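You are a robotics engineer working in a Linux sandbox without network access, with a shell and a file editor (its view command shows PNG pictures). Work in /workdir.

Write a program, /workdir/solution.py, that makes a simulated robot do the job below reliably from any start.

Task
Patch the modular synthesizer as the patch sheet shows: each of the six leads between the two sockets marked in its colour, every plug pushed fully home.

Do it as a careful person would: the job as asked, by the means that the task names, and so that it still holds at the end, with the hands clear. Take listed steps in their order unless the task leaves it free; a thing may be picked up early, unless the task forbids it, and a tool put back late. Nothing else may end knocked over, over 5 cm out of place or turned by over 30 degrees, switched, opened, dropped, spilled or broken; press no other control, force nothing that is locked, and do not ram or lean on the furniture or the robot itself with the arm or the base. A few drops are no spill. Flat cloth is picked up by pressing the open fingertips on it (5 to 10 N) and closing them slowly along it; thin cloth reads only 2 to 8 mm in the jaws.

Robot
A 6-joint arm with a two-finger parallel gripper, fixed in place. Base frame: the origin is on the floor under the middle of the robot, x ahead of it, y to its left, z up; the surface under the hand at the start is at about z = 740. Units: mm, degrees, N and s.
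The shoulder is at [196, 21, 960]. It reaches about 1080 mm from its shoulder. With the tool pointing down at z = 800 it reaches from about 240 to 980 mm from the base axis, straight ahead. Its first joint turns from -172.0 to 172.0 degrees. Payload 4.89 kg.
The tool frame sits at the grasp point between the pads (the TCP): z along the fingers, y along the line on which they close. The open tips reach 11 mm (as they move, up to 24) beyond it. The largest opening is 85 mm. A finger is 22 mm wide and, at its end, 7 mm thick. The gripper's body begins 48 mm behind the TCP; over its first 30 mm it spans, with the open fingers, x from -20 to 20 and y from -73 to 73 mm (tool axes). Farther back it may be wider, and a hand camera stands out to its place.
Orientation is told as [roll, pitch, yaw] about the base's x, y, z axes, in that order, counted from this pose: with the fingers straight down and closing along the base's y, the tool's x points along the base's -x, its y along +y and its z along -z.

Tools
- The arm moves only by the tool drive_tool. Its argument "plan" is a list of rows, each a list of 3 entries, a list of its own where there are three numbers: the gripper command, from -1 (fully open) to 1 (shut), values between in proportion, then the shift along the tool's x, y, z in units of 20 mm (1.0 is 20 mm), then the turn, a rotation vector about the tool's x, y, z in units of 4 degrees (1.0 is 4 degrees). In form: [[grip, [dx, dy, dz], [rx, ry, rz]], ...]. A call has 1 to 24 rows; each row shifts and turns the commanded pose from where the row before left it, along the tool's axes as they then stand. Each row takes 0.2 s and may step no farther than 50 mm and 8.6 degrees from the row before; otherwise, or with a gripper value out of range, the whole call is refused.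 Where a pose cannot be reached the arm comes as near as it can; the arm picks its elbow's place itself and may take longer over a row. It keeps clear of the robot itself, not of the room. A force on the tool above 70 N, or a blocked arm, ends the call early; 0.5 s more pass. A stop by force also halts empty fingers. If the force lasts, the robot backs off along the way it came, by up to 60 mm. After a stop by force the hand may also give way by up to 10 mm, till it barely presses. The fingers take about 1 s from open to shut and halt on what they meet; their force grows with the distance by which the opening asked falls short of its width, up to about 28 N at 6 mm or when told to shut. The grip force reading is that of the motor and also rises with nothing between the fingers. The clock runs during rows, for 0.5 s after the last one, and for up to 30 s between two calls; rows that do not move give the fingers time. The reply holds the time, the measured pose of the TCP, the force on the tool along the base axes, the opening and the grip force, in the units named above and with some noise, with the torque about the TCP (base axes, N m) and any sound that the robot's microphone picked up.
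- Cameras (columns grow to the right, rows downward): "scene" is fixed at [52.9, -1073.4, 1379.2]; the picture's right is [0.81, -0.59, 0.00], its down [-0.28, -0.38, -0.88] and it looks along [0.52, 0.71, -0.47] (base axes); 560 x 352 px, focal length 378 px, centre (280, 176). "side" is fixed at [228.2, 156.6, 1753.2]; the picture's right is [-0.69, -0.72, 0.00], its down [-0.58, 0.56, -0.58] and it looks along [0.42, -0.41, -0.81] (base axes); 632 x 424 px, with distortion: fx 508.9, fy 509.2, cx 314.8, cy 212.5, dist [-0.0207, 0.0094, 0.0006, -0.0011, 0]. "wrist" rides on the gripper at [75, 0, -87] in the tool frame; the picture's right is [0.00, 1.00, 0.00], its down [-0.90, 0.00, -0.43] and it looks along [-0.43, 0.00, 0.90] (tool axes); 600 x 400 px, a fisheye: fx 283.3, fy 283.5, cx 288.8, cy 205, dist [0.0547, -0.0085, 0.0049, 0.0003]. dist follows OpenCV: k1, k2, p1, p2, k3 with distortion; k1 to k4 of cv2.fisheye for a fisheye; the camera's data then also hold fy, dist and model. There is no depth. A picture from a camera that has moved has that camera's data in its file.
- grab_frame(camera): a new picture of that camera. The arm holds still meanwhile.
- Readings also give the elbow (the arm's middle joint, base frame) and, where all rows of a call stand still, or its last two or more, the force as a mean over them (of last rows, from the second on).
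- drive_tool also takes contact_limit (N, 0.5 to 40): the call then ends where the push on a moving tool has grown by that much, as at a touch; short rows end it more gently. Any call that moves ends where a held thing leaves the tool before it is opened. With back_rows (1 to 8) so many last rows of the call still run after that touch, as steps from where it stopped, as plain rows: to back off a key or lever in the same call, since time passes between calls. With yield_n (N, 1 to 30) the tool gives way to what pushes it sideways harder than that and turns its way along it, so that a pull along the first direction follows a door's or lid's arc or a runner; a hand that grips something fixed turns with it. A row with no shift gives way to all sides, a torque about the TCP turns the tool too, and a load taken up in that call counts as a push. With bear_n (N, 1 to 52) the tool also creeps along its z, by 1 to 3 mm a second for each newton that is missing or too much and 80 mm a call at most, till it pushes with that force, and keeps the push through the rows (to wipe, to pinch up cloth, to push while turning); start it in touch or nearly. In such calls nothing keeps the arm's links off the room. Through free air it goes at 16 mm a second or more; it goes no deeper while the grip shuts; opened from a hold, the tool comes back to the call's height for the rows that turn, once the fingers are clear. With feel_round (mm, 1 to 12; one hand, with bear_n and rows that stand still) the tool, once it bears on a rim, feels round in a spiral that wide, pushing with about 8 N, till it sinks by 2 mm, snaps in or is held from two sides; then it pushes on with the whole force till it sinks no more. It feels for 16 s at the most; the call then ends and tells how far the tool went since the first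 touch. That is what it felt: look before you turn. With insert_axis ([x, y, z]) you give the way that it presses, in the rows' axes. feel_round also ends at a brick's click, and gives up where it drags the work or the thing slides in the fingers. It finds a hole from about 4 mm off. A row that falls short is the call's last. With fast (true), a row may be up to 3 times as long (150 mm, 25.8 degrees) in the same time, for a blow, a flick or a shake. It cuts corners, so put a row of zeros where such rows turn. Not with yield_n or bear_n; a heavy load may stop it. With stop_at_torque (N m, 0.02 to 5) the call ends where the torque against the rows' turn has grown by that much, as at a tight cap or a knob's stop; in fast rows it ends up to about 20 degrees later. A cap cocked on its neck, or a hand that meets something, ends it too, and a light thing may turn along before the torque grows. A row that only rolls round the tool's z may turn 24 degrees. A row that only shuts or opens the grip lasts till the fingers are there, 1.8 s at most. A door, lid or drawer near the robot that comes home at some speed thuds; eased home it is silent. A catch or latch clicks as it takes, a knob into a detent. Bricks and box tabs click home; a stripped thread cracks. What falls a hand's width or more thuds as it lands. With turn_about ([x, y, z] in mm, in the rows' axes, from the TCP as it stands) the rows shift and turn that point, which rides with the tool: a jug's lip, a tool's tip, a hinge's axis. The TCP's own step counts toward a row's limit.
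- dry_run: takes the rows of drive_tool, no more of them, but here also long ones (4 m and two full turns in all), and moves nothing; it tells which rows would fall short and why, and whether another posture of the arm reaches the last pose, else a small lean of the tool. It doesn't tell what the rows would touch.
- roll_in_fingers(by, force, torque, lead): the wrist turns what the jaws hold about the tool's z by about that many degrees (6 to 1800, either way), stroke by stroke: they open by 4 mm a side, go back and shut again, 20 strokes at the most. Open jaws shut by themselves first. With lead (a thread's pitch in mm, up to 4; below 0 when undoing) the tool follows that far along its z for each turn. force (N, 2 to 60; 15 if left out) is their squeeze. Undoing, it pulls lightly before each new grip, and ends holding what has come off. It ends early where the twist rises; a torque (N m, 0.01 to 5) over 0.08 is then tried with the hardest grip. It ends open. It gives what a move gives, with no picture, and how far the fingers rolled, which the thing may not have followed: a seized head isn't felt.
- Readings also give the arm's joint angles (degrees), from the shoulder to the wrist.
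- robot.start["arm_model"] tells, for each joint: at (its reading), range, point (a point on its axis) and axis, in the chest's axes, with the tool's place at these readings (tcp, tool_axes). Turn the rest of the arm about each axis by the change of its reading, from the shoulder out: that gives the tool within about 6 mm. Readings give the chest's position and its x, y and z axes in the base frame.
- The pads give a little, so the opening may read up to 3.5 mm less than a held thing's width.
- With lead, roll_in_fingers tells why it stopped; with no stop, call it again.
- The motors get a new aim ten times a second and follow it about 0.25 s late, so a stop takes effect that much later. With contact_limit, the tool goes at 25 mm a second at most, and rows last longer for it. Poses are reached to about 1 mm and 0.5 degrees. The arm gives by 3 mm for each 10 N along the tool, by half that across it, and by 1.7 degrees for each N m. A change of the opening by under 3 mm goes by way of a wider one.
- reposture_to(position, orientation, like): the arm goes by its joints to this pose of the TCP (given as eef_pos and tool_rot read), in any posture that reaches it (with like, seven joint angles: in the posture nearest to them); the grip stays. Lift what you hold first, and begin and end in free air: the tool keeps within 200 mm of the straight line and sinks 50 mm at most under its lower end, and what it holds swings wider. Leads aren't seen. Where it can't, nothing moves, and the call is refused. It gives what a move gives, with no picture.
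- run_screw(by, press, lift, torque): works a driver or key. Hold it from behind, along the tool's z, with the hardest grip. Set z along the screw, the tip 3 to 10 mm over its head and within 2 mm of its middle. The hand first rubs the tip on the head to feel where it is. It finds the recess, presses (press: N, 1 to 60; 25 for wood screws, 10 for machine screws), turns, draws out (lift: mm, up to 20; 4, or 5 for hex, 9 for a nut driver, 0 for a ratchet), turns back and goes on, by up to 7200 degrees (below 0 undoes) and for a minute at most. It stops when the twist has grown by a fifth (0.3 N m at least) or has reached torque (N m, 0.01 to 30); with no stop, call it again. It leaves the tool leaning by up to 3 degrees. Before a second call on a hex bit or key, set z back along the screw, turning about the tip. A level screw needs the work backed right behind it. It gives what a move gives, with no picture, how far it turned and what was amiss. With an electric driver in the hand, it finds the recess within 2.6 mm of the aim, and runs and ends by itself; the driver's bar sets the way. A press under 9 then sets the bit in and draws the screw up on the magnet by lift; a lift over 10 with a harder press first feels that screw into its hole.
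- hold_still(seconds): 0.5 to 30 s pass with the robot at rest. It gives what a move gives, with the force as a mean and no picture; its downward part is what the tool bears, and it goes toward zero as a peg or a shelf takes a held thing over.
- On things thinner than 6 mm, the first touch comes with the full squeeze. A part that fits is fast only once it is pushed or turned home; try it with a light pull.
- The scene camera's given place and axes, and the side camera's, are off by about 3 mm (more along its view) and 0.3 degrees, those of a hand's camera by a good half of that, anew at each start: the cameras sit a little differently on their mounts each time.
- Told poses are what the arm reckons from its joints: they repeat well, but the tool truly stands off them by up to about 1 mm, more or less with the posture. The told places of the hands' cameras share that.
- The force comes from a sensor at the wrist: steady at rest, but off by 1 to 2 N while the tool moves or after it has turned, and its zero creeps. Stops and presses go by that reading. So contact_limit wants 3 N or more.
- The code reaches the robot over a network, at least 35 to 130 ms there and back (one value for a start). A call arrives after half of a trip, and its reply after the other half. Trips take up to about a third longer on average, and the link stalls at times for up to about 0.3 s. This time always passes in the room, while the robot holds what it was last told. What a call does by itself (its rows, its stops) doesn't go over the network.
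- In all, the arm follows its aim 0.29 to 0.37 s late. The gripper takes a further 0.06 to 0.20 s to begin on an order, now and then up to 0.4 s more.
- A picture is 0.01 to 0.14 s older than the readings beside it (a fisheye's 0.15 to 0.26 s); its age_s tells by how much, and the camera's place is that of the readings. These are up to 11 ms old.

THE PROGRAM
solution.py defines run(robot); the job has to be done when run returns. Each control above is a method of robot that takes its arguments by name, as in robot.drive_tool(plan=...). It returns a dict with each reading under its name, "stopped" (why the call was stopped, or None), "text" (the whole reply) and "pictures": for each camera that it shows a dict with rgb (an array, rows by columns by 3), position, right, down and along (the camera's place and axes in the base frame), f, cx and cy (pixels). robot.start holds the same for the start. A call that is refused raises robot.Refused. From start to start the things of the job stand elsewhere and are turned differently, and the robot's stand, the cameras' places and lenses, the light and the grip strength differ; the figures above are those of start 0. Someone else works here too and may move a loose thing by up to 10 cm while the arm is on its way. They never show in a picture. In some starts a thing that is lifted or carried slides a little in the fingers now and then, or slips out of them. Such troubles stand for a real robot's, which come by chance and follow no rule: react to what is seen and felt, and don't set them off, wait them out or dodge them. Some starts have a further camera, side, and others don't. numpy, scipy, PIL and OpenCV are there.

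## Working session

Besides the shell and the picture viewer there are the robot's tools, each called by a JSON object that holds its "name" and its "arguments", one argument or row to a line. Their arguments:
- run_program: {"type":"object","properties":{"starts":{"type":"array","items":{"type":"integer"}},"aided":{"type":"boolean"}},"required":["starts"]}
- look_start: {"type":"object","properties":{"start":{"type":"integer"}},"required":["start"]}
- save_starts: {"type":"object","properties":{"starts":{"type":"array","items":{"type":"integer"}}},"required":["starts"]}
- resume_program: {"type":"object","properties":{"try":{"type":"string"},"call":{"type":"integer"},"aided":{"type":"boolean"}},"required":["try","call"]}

Start 0 reads:
t: 0.0
eef_pos: [255.1, -396.7, 1129.5]
tool_rot: [0.0, 0.0, 0.0]
wrist_force: [0.0, 0.0, 0.0]
wrist_torque: [0.0, 0.0, 0.0]
opening: 85.2
finger_force: 0.1
joint angles: [-81.5, -9.6, 0.0, 100.7, 91.1, 90.0, -81.4]
elbow: [55.9, 71.0, 1378.9]
chest position: [0.2, 0.1, 960.2]
chest axes: [[1.0, 0.0, 0.0], [0.0, 1.0, 0.0], [0.0, 0.0, 1.0]]
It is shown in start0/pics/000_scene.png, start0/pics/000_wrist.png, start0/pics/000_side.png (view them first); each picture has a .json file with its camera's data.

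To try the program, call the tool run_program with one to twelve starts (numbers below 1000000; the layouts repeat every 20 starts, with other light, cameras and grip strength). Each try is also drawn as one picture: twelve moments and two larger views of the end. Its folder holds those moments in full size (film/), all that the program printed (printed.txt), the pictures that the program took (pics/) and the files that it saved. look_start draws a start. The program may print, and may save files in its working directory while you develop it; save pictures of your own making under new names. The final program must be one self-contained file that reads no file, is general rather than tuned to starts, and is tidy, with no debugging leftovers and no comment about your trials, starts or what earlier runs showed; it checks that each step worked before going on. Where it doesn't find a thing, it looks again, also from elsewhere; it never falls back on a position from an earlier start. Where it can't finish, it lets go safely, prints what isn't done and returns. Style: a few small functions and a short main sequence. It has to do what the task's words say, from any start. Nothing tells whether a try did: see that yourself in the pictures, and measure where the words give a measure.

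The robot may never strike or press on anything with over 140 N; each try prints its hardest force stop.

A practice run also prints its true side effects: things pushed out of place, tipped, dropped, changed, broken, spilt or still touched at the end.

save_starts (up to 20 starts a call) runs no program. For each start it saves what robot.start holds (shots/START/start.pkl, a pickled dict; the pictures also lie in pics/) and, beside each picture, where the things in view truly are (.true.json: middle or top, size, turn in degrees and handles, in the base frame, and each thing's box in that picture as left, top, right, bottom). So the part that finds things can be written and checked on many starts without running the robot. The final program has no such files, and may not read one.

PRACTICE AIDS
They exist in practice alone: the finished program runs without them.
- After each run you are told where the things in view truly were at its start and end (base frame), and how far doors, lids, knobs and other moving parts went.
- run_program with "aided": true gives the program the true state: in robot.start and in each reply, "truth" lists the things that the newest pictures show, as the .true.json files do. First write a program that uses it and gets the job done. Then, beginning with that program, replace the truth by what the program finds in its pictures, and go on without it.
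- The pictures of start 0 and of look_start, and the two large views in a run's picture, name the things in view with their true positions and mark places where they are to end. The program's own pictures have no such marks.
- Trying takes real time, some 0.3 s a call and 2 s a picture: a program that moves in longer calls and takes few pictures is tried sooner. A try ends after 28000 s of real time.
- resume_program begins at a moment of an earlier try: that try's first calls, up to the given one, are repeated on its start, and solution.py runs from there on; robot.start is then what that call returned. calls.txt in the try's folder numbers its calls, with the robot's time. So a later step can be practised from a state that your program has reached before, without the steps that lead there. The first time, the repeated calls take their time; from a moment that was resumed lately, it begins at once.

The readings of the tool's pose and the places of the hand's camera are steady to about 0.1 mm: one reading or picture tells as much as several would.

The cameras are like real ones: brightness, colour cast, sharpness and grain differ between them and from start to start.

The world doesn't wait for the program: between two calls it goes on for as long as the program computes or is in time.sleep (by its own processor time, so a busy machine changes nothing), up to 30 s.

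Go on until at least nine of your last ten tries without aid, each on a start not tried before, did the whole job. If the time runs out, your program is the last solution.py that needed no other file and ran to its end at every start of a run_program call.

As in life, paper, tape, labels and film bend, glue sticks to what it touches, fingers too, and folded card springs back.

```bash
cd /workdir; ls -laR . | head -50; for f in start0/pics/*.json; do echo $f; cat $f; echo; done; nproc; free -g; python3 -V
```

```text
.:
total 16
drwxr-xr-x  4 agent agent 4096 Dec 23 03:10 .
drwxr-xr-x 22 root  root  4096 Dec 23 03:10 ..
drwxr-xr-x  2 agent agent 4096 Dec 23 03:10 pics
drwxr-xr-x  3 agent agent 4096 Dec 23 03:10 start0

./pics:
total 8
drwxr-xr-x 2 agent agent 4096 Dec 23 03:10 .
drwxr-xr-x 4 agent agent 4096 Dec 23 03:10 ..

./start0:
total 12
drwxr-xr-x 3 agent agent 4096 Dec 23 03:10 .
drwxr-xr-x 4 agent agent 4096 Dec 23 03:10 ..
drwxr-xr-x 2 agent agent 4096 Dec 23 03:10 pics

./start0/pics:
total 1052
drwxr-xr-x 2 agent agent   4096 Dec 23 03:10 .
drwxr-xr-x 3 agent agent   4096 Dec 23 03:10 ..
-rw-r--r-- 1 agent agent    197 Jan  1  1970 000_scene.json
-rw-r--r-- 1 agent agent 274736 Jan  1  1970 000_scene.png
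-rw-r--r-- 1 agent agent    276 Jan  1  1970 000_side.json
-rw-r--r-- 1 agent agent 417680 Jan  1  1970 000_side.png
-rw-r--r-- 1 agent agent    271 Jan  1  1970 000_wrist.json
-rw-r--r-- 1 agent agent 359354 Jan  1  1970 000_wrist.png
start0/pics/000_scene.json
{"position": [52.9, -1073.4, 1379.2], "right": [0.8056, -0.5924, 0.0], "down": [-0.2784, -0.3786, -0.8827], "along": [0.5229, 0.7112, -0.4699], "f": 377.8, "cx": 280.0, "cy": 176.0, "age_s": 0.023}
start0/pics/000_side.json
{"position": [228.2, 156.6, 1753.2], "right": [-0.6949, -0.7191, 0.0], "down": [-0.5842, 0.5645, -0.5832], "along": [0.4194, -0.4052, -0.8124], "f": 508.9, "cx": 314.8, "cy": 212.5, "fy": 509.2, "dist": [-0.0207, 0.0094, 0.0006, -0.0011, 0], "model": "radial", "age_s": 0.025}
start0/pics/000_wrist.json
{"position": [180.5, -397.0, 1216.9], "right": [0.0002, 1.0, -0.0001], "down": [0.9025, -0.0002, 0.4306], "along": [0.4306, -0.0002, -0.9025], "f": 283.3, "cx": 288.8, "cy": 205.0, "fy": 283.5, "dist": [0.0547, -0.0085, 0.0049, 0.0003], "model": "fisheye", "age_s": 0.22}
2
               total        used        free      shared  buff/cache   available
Mem:               3           0           3           0           0           3
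Swap:              0           0           0
Python 3.13.15
```

View /workdir/start0/pics/000_scene.png

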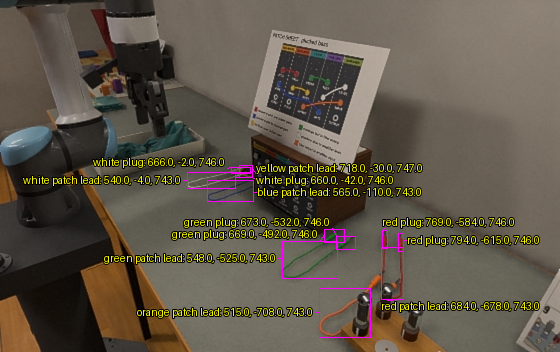

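View /workdir/start0/pics/000_wrist.png

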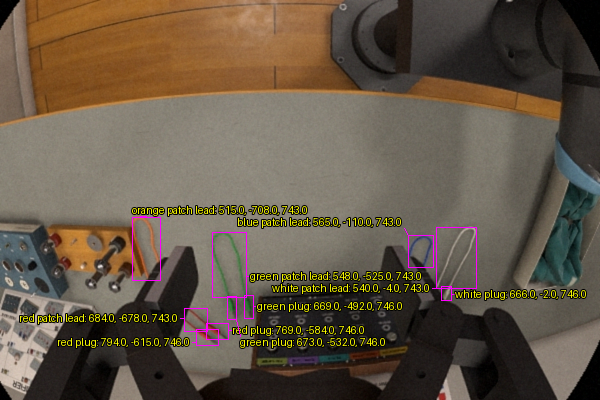

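View /workdir/start0/pics/000_side.png

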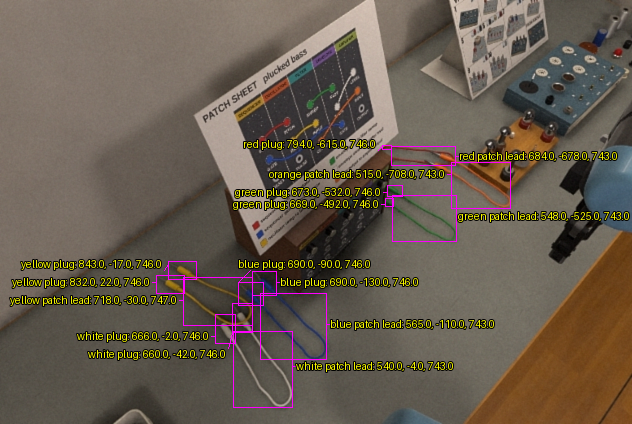

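{"name": "save_starts", "arguments": {
  "starts": [0,1,2,3,4,5,6,7,8,9,10,11,12,13,14,15,16,17,18,19]
}}

```text
shots/0: start.pkl, pics/000_scene.true.json, pics/000_wrist.true.json, pics/000_side.true.json
shots/1: start.pkl, pics/000_scene.true.json, pics/000_wrist.true.json, pics/000_side.true.json
shots/2: start.pkl, pics/000_scene.true.json, pics/000_wrist.true.json, pics/000_side.true.json
shots/3: start.pkl, pics/000_scene.true.json, pics/000_wrist.true.json, pics/000_side.true.json
shots/4: start.pkl, pics/000_scene.true.json, pics/000_wrist.true.json, pics/000_side.true.json
shots/5: start.pkl, pics/000_scene.true.json, pics/000_wrist.true.json, pics/000_side.true.json
shots/6: start.pkl, pics/000_scene.true.json, pics/000_wrist.true.json, pics/000_side.true.json
shots/7: start.pkl, pics/000_scene.true.json, pics/000_wrist.true.json, pics/000_side.true.json
shots/8: start.pkl, pics/000_scene.true.json, pics/000_wrist.true.json, pics/000_side.true.json
shots/9: start.pkl, pics/000_scene.true.json, pics/000_wrist.true.json, pics/000_side.true.json
shots/10: start.pkl, pics/000_scene.true.json, pics/000_wrist.true.json, pics/000_side.true.json
shots/11: start.pkl, pics/000_scene.true.json, pics/000_wrist.true.json, pics/000_side.true.json
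shots/12: start.pkl, pics/000_scene.true.json, pics/000_wrist.true.json, pics/000_side.true.json
shots/13: start.pkl, pics/000_scene.true.json, pics/000_wrist.true.json, pics/000_side.true.json
shots/14: start.pkl, pics/000_scene.true.json, pics/000_wrist.true.json, pics/000_side.true.json
shots/15: start.pkl, pics/000_scene.true.json, pics/000_wrist.true.json, pics/000_side.true.json
shots/16: start.pkl, pics/000_scene.true.json, pics/000_wrist.true.json, pics/000_side.true.json
shots/17: start.pkl, pics/000_scene.true.json, pics/000_wrist.true.json, pics/000_side.true.json
shots/18: start.pkl, pics/000_scene.true.json, pics/000_wrist.true.json, pics/000_side.true.json
shots/19: start.pkl, pics/000_scene.true.json, pics/000_wrist.true.json, pics/000_side.true.json
```

```bash
cd /workdir; ls -R shots/0; for f in shots/0/pics/*.true.json; do echo $f; cat $f; echo; done; python3 -c "
import pickle
d=pickle.load(open('shots/0/start.pkl','rb'))
for k,v in d.items():
    if k=='pictures':
        for c,p in v.items(): print(c,{a:(b if a!='rgb' else b.shape) for a,b in p.items()})
    else: print(k,v)
"; python3 -c "import cv2,scipy,numpy;print(cv2.__version__,scipy.__version__,numpy.__version__)"; pip list 2>/dev/null
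```

```text
shots/0:
pics
start.pkl

shots/0/pics:
000_scene.json
000_scene.png
000_scene.true.json
000_side.json
000_side.png
000_side.true.json
000_wrist.json
000_wrist.png
000_wrist.true.json
shots/0/pics/000_scene.true.json
{"time_s": 0.0, "things": [{"name": "red patch lead", "centre": [684.0, -678.0, 743.0], "corners": [[615.0, -717.0, 742.0], [633.0, -737.0, 742.0], [766.0, -638.0, 746.0], [741.0, -607.0, 746.0]], "top_z": 746.0, "box": [381, 247, 403, 299]}, {"name": "red plug", "centre": [769.0, -584.0, 746.0], "size": [13.0, 13.0, 76.0], "yaw": -51.0, "tilt": 90, "foot_top_z": [740.0, 753.0], "box": [382, 230, 387, 248]}, {"name": "red plug", "centre": [794.0, -615.0, 746.0], "size": [13.0, 13.0, 76.0], "yaw": -51.0, "tilt": 90, "foot_top_z": [740.0, 753.0], "box": [398, 233, 403, 251]}, {"name": "blue patch lead", "centre": [565.0, -110.0, 743.0], "corners": [[490.0, -92.0, 742.0], [488.0, -123.0, 742.0], [654.0, -130.0, 746.0], [654.0, -90.0, 746.0]], "top_z": 746.0, "box": [207, 180, 253, 201]}, {"name": "blue plug", "centre": [690.0, -90.0, 746.0], "size": [13.0, 13.0, 76.0], "yaw": -90.0, "tilt": 90, "foot_top_z": [740.0, 753.0]}, {"name": "blue plug", "centre": [690.0, -130.0, 746.0], "size": [13.0, 13.0, 76.0], "yaw": -90.0, "tilt": 90, "foot_top_z": [740.0, 753.0]}, {"name": "yellow patch lead", "centre": [718.0, -30.0, 747.0], "corners": [[651.0, -24.0, 756.0], [660.0, -67.0, 748.0], [808.0, -26.0, 746.0], [797.0, 13.0, 746.0]], "top_z": 756.0, "box": [239, 165, 252, 177]}, {"name": "yellow plug", "centre": [832.0, 22.0, 746.0], "size": [13.0, 13.0, 76.0], "yaw": -75.0, "tilt": 90, "foot_top_z": [740.0, 753.0]}, {"name": "yellow plug", "centre": [843.0, -17.0, 746.0], "size": [13.0, 13.0, 76.0], "yaw": -75.0, "tilt": 90, "foot_top_z": [740.0, 753.0]},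 {"name": "green patch lead", "centre": [548.0, -525.0, 743.0], "corners": [[474.0, -517.0, 742.0], [478.0, -546.0, 742.0], [638.0, -535.0, 746.0], [633.0, -496.0, 746.0]], "top_z": 746.0, "box": [282, 241, 337, 278]}, {"name": "green plug", "centre": [669.0, -492.0, 746.0], "size": [13.0, 13.0, 76.0], "yaw": -84.0, "tilt": 90, "foot_top_z": [740.0, 753.0], "box": [324, 229, 344, 242]}, {"name": "green plug", "centre": [673.0, -532.0, 746.0], "size": [13.0, 13.0, 76.0], "yaw": -84.0, "tilt": 90, "foot_top_z": [740.0, 753.0], "box": [336, 236, 355, 249]}, {"name": "white patch lead", "centre": [540.0, -4.0, 743.0], "corners": [[468.0, -7.0, 742.0], [625.0, -36.0, 746.0], [631.0, 3.0, 746.0], [470.0, 22.0, 742.0]], "top_z": 746.0, "box": [187, 172, 235, 188]}, {"name": "white plug", "centre": [666.0, -2.0, 746.0], "size": [13.0, 13.0, 76.0], "yaw": -98.0, "tilt": 90, "foot_top_z": [740.0, 753.0], "box": [231, 167, 250, 173]}, {"name": "white plug", "centre": [660.0, -42.0, 746.0], "size": [13.0, 13.0, 76.0], "yaw": -98.0, "tilt": 90, "foot_top_z": [740.0, 753.0], "box": [235, 172, 252, 177]}, {"name": "orange patch lead", "centre": [515.0, -708.0, 743.0], "corners": [[441.0, -692.0, 742.0], [443.0, -724.0, 742.0], [608.0, -721.0, 748.0], [598.0, -683.0, 746.0]], "top_z": 748.0, "box": [319, 288, 370, 337]}]}
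shots/0/pics/000_side.true.json
{"time_s": 0.0, "things": [{"name": "red patch lead", "centre": [684.0, -678.0, 743.0], "corners": [[615.0, -717.0, 742.0], [633.0, -737.0, 742.0], [766.0, -638.0, 746.0], [741.0, -607.0, 746.0]], "top_z": 746.0, "box": [391, 146, 455, 165]}, {"name": "red plug", "centre": [769.0, -584.0, 746.0], "size": [13.0, 13.0, 76.0], "yaw": -51.0, "tilt": 90, "foot_top_z": [740.0, 753.0]}, {"name": "red plug", "centre": [794.0, -615.0, 746.0], "size": [13.0, 13.0, 76.0], "yaw": -51.0, "tilt": 90, "foot_top_z": [740.0, 753.0], "box": [382, 145, 391, 149]}, {"name": "blue patch lead", "centre": [565.0, -110.0, 743.0], "corners": [[490.0, -92.0, 742.0], [488.0, -123.0, 742.0], [654.0, -130.0, 746.0], [654.0, -90.0, 746.0]], "top_z": 746.0, "box": [260, 293, 326, 359]}, {"name": "blue plug", "centre": [690.0, -90.0, 746.0], "size": [13.0, 13.0, 76.0], "yaw": -90.0, "tilt": 90, "foot_top_z": [740.0, 753.0], "box": [238, 282, 263, 305]}, {"name": "blue plug", "centre": [690.0, -130.0, 746.0], "size": [13.0, 13.0, 76.0], "yaw": -90.0, "tilt": 90, "foot_top_z": [740.0, 753.0], "box": [252, 271, 276, 295]}, {"name": "yellow patch lead", "centre": [718.0, -30.0, 747.0], "corners": [[651.0, -24.0, 756.0], [660.0, -67.0, 748.0], [808.0, -26.0, 746.0], [797.0, 13.0, 746.0]], "top_z": 756.0, "box": [183, 277, 252, 325]}, {"name": "yellow plug", "centre": [832.0, 22.0, 746.0], "size": [13.0, 13.0, 76.0], "yaw": -75.0, "tilt": 90, "foot_top_z": [740.0, 753.0], "box": [156, 275, 184, 293]}, {"name": "yellow plug", "centre": [843.0, -17.0, 746.0], "size": [13.0, 13.0, 76.0], "yaw": -75.0, "tilt": 90, "foot_top_z": [740.0, 753.0], "box": [168, 261, 196, 279]}, {"name": "green patch lead", "centre": [548.0, -525.0, 743.0], "corners": [[474.0, -517.0, 742.0], [478.0, -546.0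, 742.0], [638.0, -535.0, 746.0], [633.0, -496.0, 746.0]], "top_z": 746.0, "box": [392, 195, 456, 241]}, {"name": "green plug", "centre": [669.0, -492.0, 746.0], "size": [13.0, 13.0, 76.0], "yaw": -84.0, "tilt": 90, "foot_top_z": [740.0, 753.0], "box": [385, 198, 393, 206]}, {"name": "green plug", "centre": [673.0, -532.0, 746.0], "size": [13.0, 13.0, 76.0], "yaw": -84.0, "tilt": 90, "foot_top_z": [740.0, 753.0], "box": [387, 185, 402, 196]}, {"name": "white patch lead", "centre": [540.0, -4.0, 743.0], "corners": [[468.0, -7.0, 742.0], [625.0, -36.0, 746.0], [631.0, 3.0, 746.0], [470.0, 22.0, 742.0]], "top_z": 746.0, "box": [233, 331, 292, 407]}, {"name": "white plug", "centre": [666.0, -2.0, 746.0], "size": [13.0, 13.0, 76.0], "yaw": -98.0, "tilt": 90, "foot_top_z": [740.0, 753.0], "box": [215, 314, 235, 343]}, {"name": "white plug", "centre": [660.0, -42.0, 746.0], "size": [13.0, 13.0, 76.0], "yaw": -98.0, "tilt": 90, "foot_top_z": [740.0, 753.0], "box": [232, 303, 252, 332]}, {"name": "orange patch lead", "centre": [515.0, -708.0, 743.0], "corners": [[441.0, -692.0, 742.0], [443.0, -724.0, 742.0], [608.0, -721.0, 748.0], [598.0, -683.0, 746.0]], "top_z": 748.0, "box": [451, 162, 510, 208]}]}
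shots/0/pics/000_wrist.true.json
{"time_s": 0.0, "things": [{"name": "red patch lead", "centre": [684.0, -678.0, 743.0], "corners": [[615.0, -717.0, 742.0], [633.0, -737.0, 742.0], [766.0, -638.0, 746.0], [741.0, -607.0, 746.0]], "top_z": 746.0, "box": [184, 308, 207, 331]}, {"name": "red plug", "centre": [769.0, -584.0, 746.0], "size": [13.0, 13.0, 76.0], "yaw": -51.0, "tilt": 90, "foot_top_z": [740.0, 753.0], "box": [206, 323, 228, 339]}, {"name": "red plug", "centre": [794.0, -615.0, 746.0], "size": [13.0, 13.0, 76.0], "yaw": -51.0, "tilt": 90, "foot_top_z": [740.0, 753.0], "box": [196, 329, 218, 345]}, {"name": "blue patch lead", "centre": [565.0, -110.0, 743.0], "corners": [[490.0, -92.0, 742.0], [488.0, -123.0, 742.0], [654.0, -130.0, 746.0], [654.0, -90.0, 746.0]], "top_z": 746.0, "box": [408, 235, 433, 267]}, {"name": "blue plug", "centre": [690.0, -90.0, 746.0], "size": [13.0, 13.0, 76.0], "yaw": -90.0, "tilt": 90, "foot_top_z": [740.0, 753.0]}, {"name": "blue plug", "centre": [690.0, -130.0, 746.0], "size": [13.0, 13.0, 76.0], "yaw": -90.0, "tilt": 90, "foot_top_z": [740.0, 753.0]}, {"name": "yellow patch lead", "centre": [718.0, -30.0, 747.0], "corners": [[651.0, -24.0, 756.0], [660.0, -67.0, 748.0], [808.0, -26.0, 746.0], [797.0, 13.0, 746.0]], "top_z": 756.0}, {"name": "yellow plug", "centre": [832.0, 22.0, 746.0], "size": [13.0, 13.0, 76.0], "yaw": -75.0, "tilt": 90, "foot_top_z": [740.0, 753.0]}, {"name": "yellow plug", "centre": [843.0, -17.0, 746.0], "size": [13.0, 13.0, 76.0], "yaw": -75.0, "tilt": 90, "foot_top_z": [740.0, 753.0]}, {"name": "green patch lead", "centre": [548.0, -525.0, 743.0], "corners": [[474.0, -517.0, 742.0], [478.0, -546.0, 742.0], [638.0, -535.0, 746.0], [633.0, -496.0, 746.0]], "top_z": 746.0, "box": [212, 232, 246, 297]}, {"name":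 "green plug", "centre": [669.0, -492.0, 746.0], "size": [13.0, 13.0, 76.0], "yaw": -84.0, "tilt": 90, "foot_top_z": [740.0, 753.0], "box": [244, 295, 253, 318]}, {"name": "green plug", "centre": [673.0, -532.0, 746.0], "size": [13.0, 13.0, 76.0], "yaw": -84.0, "tilt": 90, "foot_top_z": [740.0, 753.0], "box": [227, 296, 236, 319]}, {"name": "white patch lead", "centre": [540.0, -4.0, 743.0], "corners": [[468.0, -7.0, 742.0], [625.0, -36.0, 746.0], [631.0, 3.0, 746.0], [470.0, 22.0, 742.0]], "top_z": 746.0, "box": [436, 227, 476, 288]}, {"name": "white plug", "centre": [666.0, -2.0, 746.0], "size": [13.0, 13.0, 76.0], "yaw": -98.0, "tilt": 90, "foot_top_z": [740.0, 753.0], "box": [441, 286, 451, 300]}, {"name": "white plug", "centre": [660.0, -42.0, 746.0], "size": [13.0, 13.0, 76.0], "yaw": -98.0, "tilt": 90, "foot_top_z": [740.0, 753.0]}, {"name": "orange patch lead", "centre": [515.0, -708.0, 743.0], "corners": [[441.0, -692.0, 742.0], [443.0, -724.0, 742.0], [608.0, -721.0, 748.0], [598.0, -683.0, 746.0]], "top_z": 748.0, "box": [132, 217, 160, 280]}]}
stopped None
text t: 0.0
eef_pos: [255.1, -396.7, 1129.5]
tool_rot: [0.0, 0.0, 0.0]
wrist_force: [0.0, 0.0, 0.0]
wrist_torque: [0.0, 0.0, 0.0]
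opening: 85.2
finger_force: 0.1
joint angles: [-81.5, -9.6, 0.0, 100.7, 91.1, 90.0, -81.4]
elbow: [55.9, 71.0, 1378.9]
chest position: [0.2, 0.1, 960.2]
chest axes: [[1.0, 0.0, 0.0], [0.0, 1.0, 0.0], [0.0, 0.0, 1.0]]
t 0.0
eef_pos [255.1, -396.7, 1129.5]
tool_rot [0.0, 0.0, 0.0]
wrist_force [0.0, 0.0, 0.0]
wrist_torque [0.0, 0.0, 0.0]
opening 85.2
finger_force 0.1
joint angles [-81.5, -9.6, 0.0, 100.7, 91.1, 90.0, -81.4]
elbow [55.9, 71.0, 1378.9]
chest position [0.2, 0.1, 960.2]
chest axes [[1.0, 0.0, 0.0], [0.0, 1.0, 0.0], [0.0, 0.0, 1.0]]
scene {'position': array([   52.9, -1073.4,  1379.2]), 'right': array([ 0.8056, -0.5924,  0.    ]), 'down': array([-0.2784, -0.3786, -0.8827]), 'along': array([ 0.5229,  0.7112, -0.4699]), 'f': 377.8, 'cx': 280.0, 'cy': 176.0, 'age_s': 0.023, 'rgb': (352, 560, 3)}
wrist {'position': array([ 180.5, -397. , 1216.9]), 'right': array([ 2.e-04,  1.e+00, -1.e-04]), 'down': array([ 9.025e-01, -2.000e-04,  4.306e-01]), 'along': array([ 4.306e-01, -2.000e-04, -9.025e-01]), 'f': 283.3, 'cx': 288.8, 'cy': 205.0, 'fy': 283.5, 'dist': array([ 0.0547, -0.0085,  0.0049,  0.0003]), 'model': 'fisheye', 'age_s': 0.22, 'rgb': (400, 600, 3)}
side {'position': array([ 228.2,  156.6, 1753.2]), 'right': array([-0.6949, -0.7191,  0.    ]), 'down': array([-0.5842,  0.5645, -0.5832]), 'along': array([ 0.4194, -0.4052, -0.8124]), 'f': 508.9, 'cx': 314.8, 'cy': 212.5, 'fy': 509.2, 'dist': array([-0.0207,  0.0094,  0.0006, -0.0011,  0.    ]), 'model': 'radial', 'age_s': 0.025, 'rgb': (424, 632, 3)}
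arm_model {'at': [-81.46, -9.57, 0.0, 100.66, 91.06, 89.97, -81.44], 'range': [[-170.0, 170.0], [-95.0, 112.0], [0.0, 0.0], [2.0, 164.0], [-66.0, 273.0], [-170.0, 170.0], [-175.0, 175.0]], 'point': [[60.0, 0.0, 0.0], [196.5, 20.5, 0.0], [196.5, 20.5, 0.0], [56.4, 70.9, 419.1], [114.6, -316.7, 411.6], [240.2, -297.8, 411.6], [255.1, -396.7, 311.6]], 'axis': [[0.0, 0.0, 1.0], [0.9889, 0.1485, 0.0], [0.0, 0.0, 0.0], [0.9889, 0.1485, 0.0], [-0.9889, -0.1485, 0.0], [-0.1485, 0.9889, 0.0006], [0.0004, 0.0006, -1.0]], 'slides': [False, False, False, False, False, False, False], 'tcp': [255.2, -396.6, 169.5], 'tool_axes': [[-1.0, 0.0003, -0.0004], [0.0003, 1.0, 0.0006], [0.0004, 0.0006, -1.0]]}
4.12.0 1.16.1 2.3.5
```

```bash
cd /workdir; mkdir -p dev tmp; cat > dev/mont.py <<'E'
import pickle,cv2,numpy as np
for cam,cols in (('scene',3),('wrist',3),('side',3)):
  for part in range(3):
    ims=[]
    for s in range(part*9,min(20,part*9+9)):
        d=pickle.load(open(f'shots/{s}/start.pkl','rb'))
        im=d['pictures'][cam]['rgb'][:,:,::-1].copy()
        im=cv2.resize(im,(600,400))
        cv2.putText(im,str(s),(5,25),0,1,(0,255,255),2)
        ims.append(im)
    while len(ims)%cols: ims.append(ims[0]*0)
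    cv2.imwrite(f'tmp/m_{cam}{part}.png',np.vstack([np.hstack(ims[i:i+cols]) for i in range(0,len(ims),cols)]))
for s in range(20):
    d=pickle.load(open(f'shots/{s}/start.pkl','rb'))
    print(s,d['eef_pos'],d['tool_rot'],d['joint angles'],d['chest position'],d['opening'])
    for c,p in d['pictures'].items(): print('   ',c,p['rgb'].shape,p['position'],p['along'],p['f'],p['cx'],p['cy'],p.get('dist'),p.get('model'))
E
python3 dev/mont.py
```

```text
0 [255.1, -396.7, 1129.5] [0.0, 0.0, 0.0] [-81.5, -9.6, 0.0, 100.7, 91.1, 90.0, -81.4] [0.2, 0.1, 960.2] 85.2
    scene (352, 560, 3) [   52.9 -1073.4  1379.2] [ 0.5229  0.7112 -0.4699] 377.8 280.0 176.0 None None
    wrist (400, 600, 3) [ 180.5 -397.  1216.9] [ 4.306e-01 -2.000e-04 -9.025e-01] 283.3 288.8 205.0 [ 0.0547 -0.0085  0.0049  0.0003] fisheye
    side (424, 632, 3) [ 228.2  156.6 1753.2] [ 0.4194 -0.4052 -0.8124] 508.9 314.8 212.5 [-0.0207  0.0094  0.0006 -0.0011  0.    ] radial
1 [557.9, -51.2, 1217.3] [0.1, 0.1, -0.1] [-21.5, -0.3, 0.0, 79.3, 78.9, 90.0, -21.4] [0.1, 0.0, 960.1] 85.1
    scene (352, 560, 3) [ 677.5  114.6 2246.3] [ 0.0514 -0.1394 -0.9889] 483.6 280.0 176.0 None None
    wrist (400, 600, 3) [ 482.9  -52.4 1305. ] [ 4.287e-01  2.000e-04 -9.034e-01] 283.3 288.8 205.0 [ 0.0547 -0.0085  0.0049  0.0003] fisheye
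    side (424, 632, 3) [   32.8 -1081.5  1329.8] [ 0.5888  0.7477 -0.3071] 552.7 314.8 212.5 [-0.0207  0.0094  0.0006 -0.0011  0.    ] radial
2 [516.3, 178.7, 1185.9] [0.0, -0.1, 0.0] [5.5, -2.5, 0.0, 86.1, 83.7, 90.0, 5.5] [-0.0, 0.1, 960.1] 85.1
    scene (352, 560, 3) [ -59.2  586.7 1269.3] [ 0.6843 -0.6386 -0.3521] 483.1 280.0 176.0 None None
    wrist (400, 600, 3) [ 441.8  178.2 1273.7] [ 4.319e-01 -9.000e-04 -9.019e-01] 283.3 288.8 205.0 [ 0.0547 -0.0085  0.0049  0.0003] fisheye
    side (424, 632, 3) [ -84.3 -752.9 1226.8] [ 0.7108  0.6454 -0.2795] 521.6 314.8 212.5 [-0.0207  0.0094  0.0006 -0.0011  0.    ] radial
3 [535.8, 172.2, 1211.7] [0.0, 0.0, 0.0] [4.5, 0.2, 0.0, 79.7, 79.9, 90.0, 4.5] [-0.1, 0.1, 960.1] 85.2
    scene (352, 560, 3) [  59.7 -790.2 1204.5] [ 0.5824  0.756  -0.2988] 394.2 280.0 176.0 None None
    wrist (400, 600, 3) [ 460.7  173.  1299.1] [ 0.4318  0.0017 -0.9019] 283.3 288.8 205.0 [ 0.0547 -0.0085  0.0049  0.0003] fisheye
    side (424, 632, 3) [-302.2  975.6 1903.5] [ 0.5593 -0.5786 -0.5937] 552.7 314.8 212.5 [-0.0207  0.0094  0.0006 -0.0011  0.    ] radial
4 [472.3, -303.1, 1158.6] [-0.1, 0.0, 0.1] [-51.5, 0.2, 0.0, 87.5, 87.8, 90.1, -51.6] [-0.1, 0.2, 960.2] 85.2
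    scene (352, 560, 3) [  77.6  499.3 1259.4] [ 0.6705 -0.672  -0.3144] 448.2 280.0 176.0 None None
    wrist (400, 600, 3) [ 397.6 -303.4 1246.1] [ 4.295e-01 -6.000e-04 -9.030e-01] 283.3 288.8 205.0 [ 0.0547 -0.0085  0.0049  0.0003] fisheye
    side (424, 632, 3) [-357.5 1074.7 1464.5] [ 0.6    -0.7435 -0.2954] 552.7 314.8 212.5 [-0.0207  0.0094  0.0006 -0.0011  0.    ] radial
5 [470.1, -304.9, 1185.2] [0.0, 0.0, 0.1] [-51.8, 0.5, 0.0, 83.3, 83.8, 90.0, -51.9] [-0.0, 0.0, 960.0] 85.2
    scene (352, 560, 3) [ 511.1   43.2 2221. ] [ 0.0455 -0.2548 -0.9659] 483.6 280.0 176.0 None None
    wrist (400, 600, 3) [ 396.  -304.4 1272.9] [ 0.4311 -0.0013 -0.9022] 283.3 288.8 205.0 [ 0.0547 -0.0085  0.0049  0.0003] fisheye
    side (424, 632, 3) [ 123.2 -910.4 1569.7] [ 0.4882  0.5907 -0.6425] 458.8 314.8 212.5 [-0.0207  0.0094  0.0006 -0.0011  0.    ] radial
6 [573.2, -7.2, 1134.6] [0.0, 0.0, 0.1] [-16.0, 0.5, 0.0, 90.7, 91.2, 90.0, -16.0] [0.1, -0.1, 960.0] 85.3
    scene (352, 560, 3) [ 300.  -749.1 1334.1] [ 0.5141  0.7411 -0.4319] 380.0 280.0 176.0 None None
    wrist (400, 600, 3) [ 497.3   -7.8 1222.4] [ 4.314e-01  5.000e-04 -9.022e-01] 283.3 288.8 205.0 [ 0.0547 -0.0085  0.0049  0.0003] fisheye
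    side (424, 632, 3) [ 279.   802.6 1919.6] [ 0.3917 -0.5698 -0.7225] 552.7 314.8 212.5 [-0.0207  0.0094  0.0006 -0.0011  0.    ] radial
7 [333.7, -450.1, 1176.8] [0.0, -0.1, 0.0] [-73.5, 2.5, 0.0, 82.4, 85.0, 89.9, -73.4] [-0.1, 0.0, 960.2] 85.3
    scene (352, 560, 3) [   4.9 -978.7 1208.3] [ 0.687   0.6838 -0.2459] 483.6 280.0 176.0 None None
    wrist (400, 600, 3) [ 259.2 -450.7 1264.2] [ 0.4319 -0.0018 -0.9019] 283.3 288.8 205.0 [ 0.0547 -0.0085  0.0049  0.0003] fisheye
    side (424, 632, 3) [ -399.4 -1462.8  1688.5] [ 0.6213  0.6702 -0.406 ] 552.7 314.8 212.5 [-0.0207  0.0094  0.0006 -0.0011  0.    ] radial
8 [519.1, -213.4, 1189.4] [-0.1, 0.0, 0.1] [-40.3, -0.2, 0.0, 83.4, 83.2, 90.0, -40.3] [-0.1, 0.1, 960.0] 85.1
    scene (352, 560, 3) [ 115.6  444.1 1169. ] [ 0.6733 -0.689  -0.2682] 389.9 280.0 176.0 None None
    wrist (400, 600, 3) [ 443.5 -212.5 1277.1] [ 0.4299  0.0011 -0.9029] 283.3 288.8 205.0 [ 0.0547 -0.0085  0.0049  0.0003] fisheye
    side (424, 632, 3) [  89.5 -838.2 1203.5] [ 0.6806  0.6622 -0.3136] 427.8 314.8 212.5 [-0.0207  0.0094  0.0006 -0.0011  0.    ] radial
9 [554.6, -81.4, 1125.3] [0.1, 0.0, 0.1] [-24.9, -1.2, 0.0, 93.8, 92.6, 89.9, -25.0] [0.0, -0.1, 960.0] 85.1
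    scene (352, 560, 3) [  95.5 -439.2 2219.3] [ 0.355   0.0728 -0.932 ] 483.6 280.0 176.0 None None
    wrist (400, 600, 3) [ 479.2  -81.1 1212.4] [ 0.4306  0.0013 -0.9026] 283.3 288.8 205.0 [ 0.0547 -0.0085  0.0049  0.0003] fisheye
    side (424, 632, 3) [   75.3 -1173.8  1869.8] [ 0.3873  0.6104 -0.691 ] 552.7 314.8 212.5 [-0.0207  0.0094  0.0006 -0.0011  0.    ] radial
10 [461.5, -109.3, 1226.7] [-0.1, 0.0, 0.0] [-34.0, -11.8, 0.0, 88.1, 76.4, 90.1, -34.0] [-0.2, 0.1, 959.9] 85.1
    scene (352, 560, 3) [ -19.6 -861.1 1342.9] [ 0.6914  0.6173 -0.3753] 474.5 280.0 176.0 None None
    wrist (400, 600, 3) [ 386.8 -110.  1314.1] [ 0.4311 -0.0023 -0.9023] 283.3 288.8 205.0 [ 0.0547 -0.0085  0.0049  0.0003] fisheye
    side (424, 632, 3) [ -532.9 -1336.8  1612.8] [ 0.6896  0.6246 -0.3666] 552.7 314.8 212.5 [-0.0207  0.0094  0.0006 -0.0011  0.    ] radial
11 [538.1, 199.7, 1196.7] [0.0, 0.0, 0.0] [7.7, 1.6, 0.0, 80.4, 82.1, 90.0, 7.6] [0.1, -0.0, 960.1] 85.1
    scene (352, 560, 3) [  -85.5 -1210.3  1354.8] [ 0.602   0.7369 -0.3075] 483.6 280.0 176.0 None None
    wrist (400, 600, 3) [ 463.2  198.8 1284.2] [ 0.4302  0.0014 -0.9028] 283.3 288.8 205.0 [ 0.0547 -0.0085  0.0049  0.0003] fisheye
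    side (424, 632, 3) [ 137.2 -986.1 1902.9] [ 0.4187  0.5719 -0.7054] 552.7 314.8 212.5 [-0.0207  0.0094  0.0006 -0.0011  0.    ] radial
12 [569.6, 27.2, 1159.0] [0.0, -0.1, 0.1] [-12.2, 0.1, 0.0, 87.6, 87.8, 90.0, -12.2] [0.1, -0.0, 960.0] 85.1
    scene (352, 560, 3) [  -0.   992.6 1176.7] [ 0.5227 -0.8316 -0.1874] 483.6 280.0 176.0 None None
    wrist (400, 600, 3) [ 494.    27.2 1246.2] [ 4.310e-01  4.000e-04 -9.024e-01] 283.3 288.8 205.0 [ 0.0547 -0.0085  0.0049  0.0003] fisheye
    side (424, 632, 3) [ 155.8 -879.6 1127.7] [ 0.6016  0.7739 -0.198 ] 501.0 314.8 212.5 [-0.0207  0.0094  0.0006 -0.0011  0.    ] radial
13 [342.5, -408.3, 1145.8] [0.0, 0.0, 0.0] [-71.0, -1.9, 0.0, 91.5, 89.6, 90.0, -71.0] [0.0, 0.0, 960.0] 85.2
    scene (352, 560, 3) [ 531.1 1086.6 1550.9] [-0.0314 -0.9325 -0.3599] 483.6 280.0 176.0 None None
    wrist (400, 600, 3) [ 266.7 -407.8 1233. ] [ 0.4316 -0.0016 -0.902 ] 283.3 288.8 205.0 [ 0.0547 -0.0085  0.0049  0.0003] fisheye
    side (424, 632, 3) [ 509.1  391.4 1262.7] [-0.0315 -0.9318 -0.3615] 438.5 314.8 212.5 [-0.0207  0.0094  0.0006 -0.0011  0.    ] radial
14 [449.8, 411.0, 1146.6] [0.0, 0.0, 0.0] [32.9, 7.9, 0.0, 81.0, 88.9, 90.0, 32.9] [0.0, -0.1, 960.0] 85.1
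    scene (352, 560, 3) [-377.3  -21.2 1259.3] [ 0.6414  0.685  -0.3455] 401.6 280.0 176.0 None None
    wrist (400, 600, 3) [ 375.   411.6 1234.1] [ 0.4317 -0.0013 -0.902 ] 283.3 288.8 205.0 [ 0.0547 -0.0085  0.0049  0.0003] fisheye
    side (424, 632, 3) [1173.2 -357.  2117.1] [-0.5214  0.5292 -0.6694] 552.7 314.8 212.5 [-0.0207  0.0094  0.0006 -0.0011  0.    ] radial
15 [510.8, -35.8, 1194.3] [0.0, 0.0, 0.1] [-21.8, -7.6, 0.0, 89.5, 81.9, 90.0, -21.9] [-0.1, 0.2, 960.2] 85.0
    scene (352, 560, 3) [ -155.3 -1227.1  1296.9] [ 0.5837  0.7618 -0.2812] 483.6 280.0 176.0 None None
    wrist (400, 600, 3) [ 435.1  -35.  1281.4] [ 0.4289  0.0026 -0.9033] 283.3 288.8 205.0 [ 0.0547 -0.0085  0.0049  0.0003] fisheye
    side (424, 632, 3) [  97.9  394.3 1513. ] [ 0.5428 -0.6134 -0.5737] 484.9 314.8 212.5 [-0.0207  0.0094  0.0006 -0.0011  0.    ] radial
16 [329.0, -436.9, 1167.0] [0.0, 0.0, 0.0] [-73.5, 0.5, 0.0, 86.0, 86.5, 90.0, -73.6] [-0.1, 0.1, 959.8] 85.1
    scene (352, 560, 3) [ -14.5 -980.7 1278.2] [ 0.6038  0.6968 -0.3872] 370.0 280.0 176.0 None None
    wrist (400, 600, 3) [ 253.2 -436.3 1254.6] [ 0.4308  0.001  -0.9024] 283.3 288.8 205.0 [ 0.0547 -0.0085  0.0049  0.0003] fisheye
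    side (424, 632, 3) [ -497.2 -1509.2  1502.2] [ 0.6263  0.7038 -0.3353] 552.7 314.8 212.5 [-0.0207  0.0094  0.0006 -0.0011  0.    ] radial
17 [473.6, -19.3, 1232.8] [0.0, 0.0, 0.0] [-21.6, -11.9, 0.0, 87.3, 75.4, 90.0, -21.6] [0.0, -0.1, 959.9] 85.0
    scene (352, 560, 3) [ -136.1 -1048.2  1283.8] [ 0.6483  0.7151 -0.2615] 483.6 280.0 176.0 None None
    wrist (400, 600, 3) [ 399.   -18.6 1320.3] [ 4.311e-01 -1.000e-04 -9.023e-01] 283.3 288.8 205.0 [ 0.0547 -0.0085  0.0049  0.0003] fisheye
    side (424, 632, 3) [  49.2  442.5 1202.7] [ 0.6993 -0.6491 -0.2994] 438.2 314.8 212.5 [-0.0207  0.0094  0.0006 -0.0011  0.    ] radial
18 [485.7, -280.4, 1181.7] [-0.1, -0.1, 0.0] [-48.6, 0.2, 0.0, 84.2, 84.5, 90.0, -48.6] [0.1, 0.0, 960.0] 85.2
    scene (352, 560, 3) [-1234.3  -750.5  1462.5] [ 0.9491  0.095  -0.3004] 483.6 280.0 176.0 None None
    wrist (400, 600, 3) [ 410.9 -281.  1269.2] [ 0.4306 -0.0018 -0.9025] 283.3 288.8 205.0 [ 0.0547 -0.0085  0.0049  0.0003] fisheye
    side (424, 632, 3) [-249.6 -623.1 1702. ] [ 0.6288  0.0578 -0.7754] 465.3 314.8 212.5 [-0.0207  0.0094  0.0006 -0.0011  0.    ] radial
19 [459.5, -300.3, 1193.2] [0.0, 0.0, 0.0] [-52.5, -1.0, 0.0, 83.6, 82.6, 90.0, -52.5] [0.0, -0.2, 959.9] 85.2
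    scene (352, 560, 3) [ 458.8  331.9 1325. ] [ 0.0292 -0.9154 -0.4014] 403.9 280.0 176.0 None None
    wrist (400, 600, 3) [ 384.2 -299.6 1280.5] [ 4.308e-01 -5.000e-04 -9.025e-01] 283.3 288.8 205.0 [ 0.0547 -0.0085  0.0049  0.0003] fisheye
    side (424, 632, 3) [-491.8 -518.4 1862. ] [ 0.7195 -0.022  -0.6942] 552.7 314.8 212.5 [-0.0207  0.0094  0.0006 -0.0011  0.    ] radial
```

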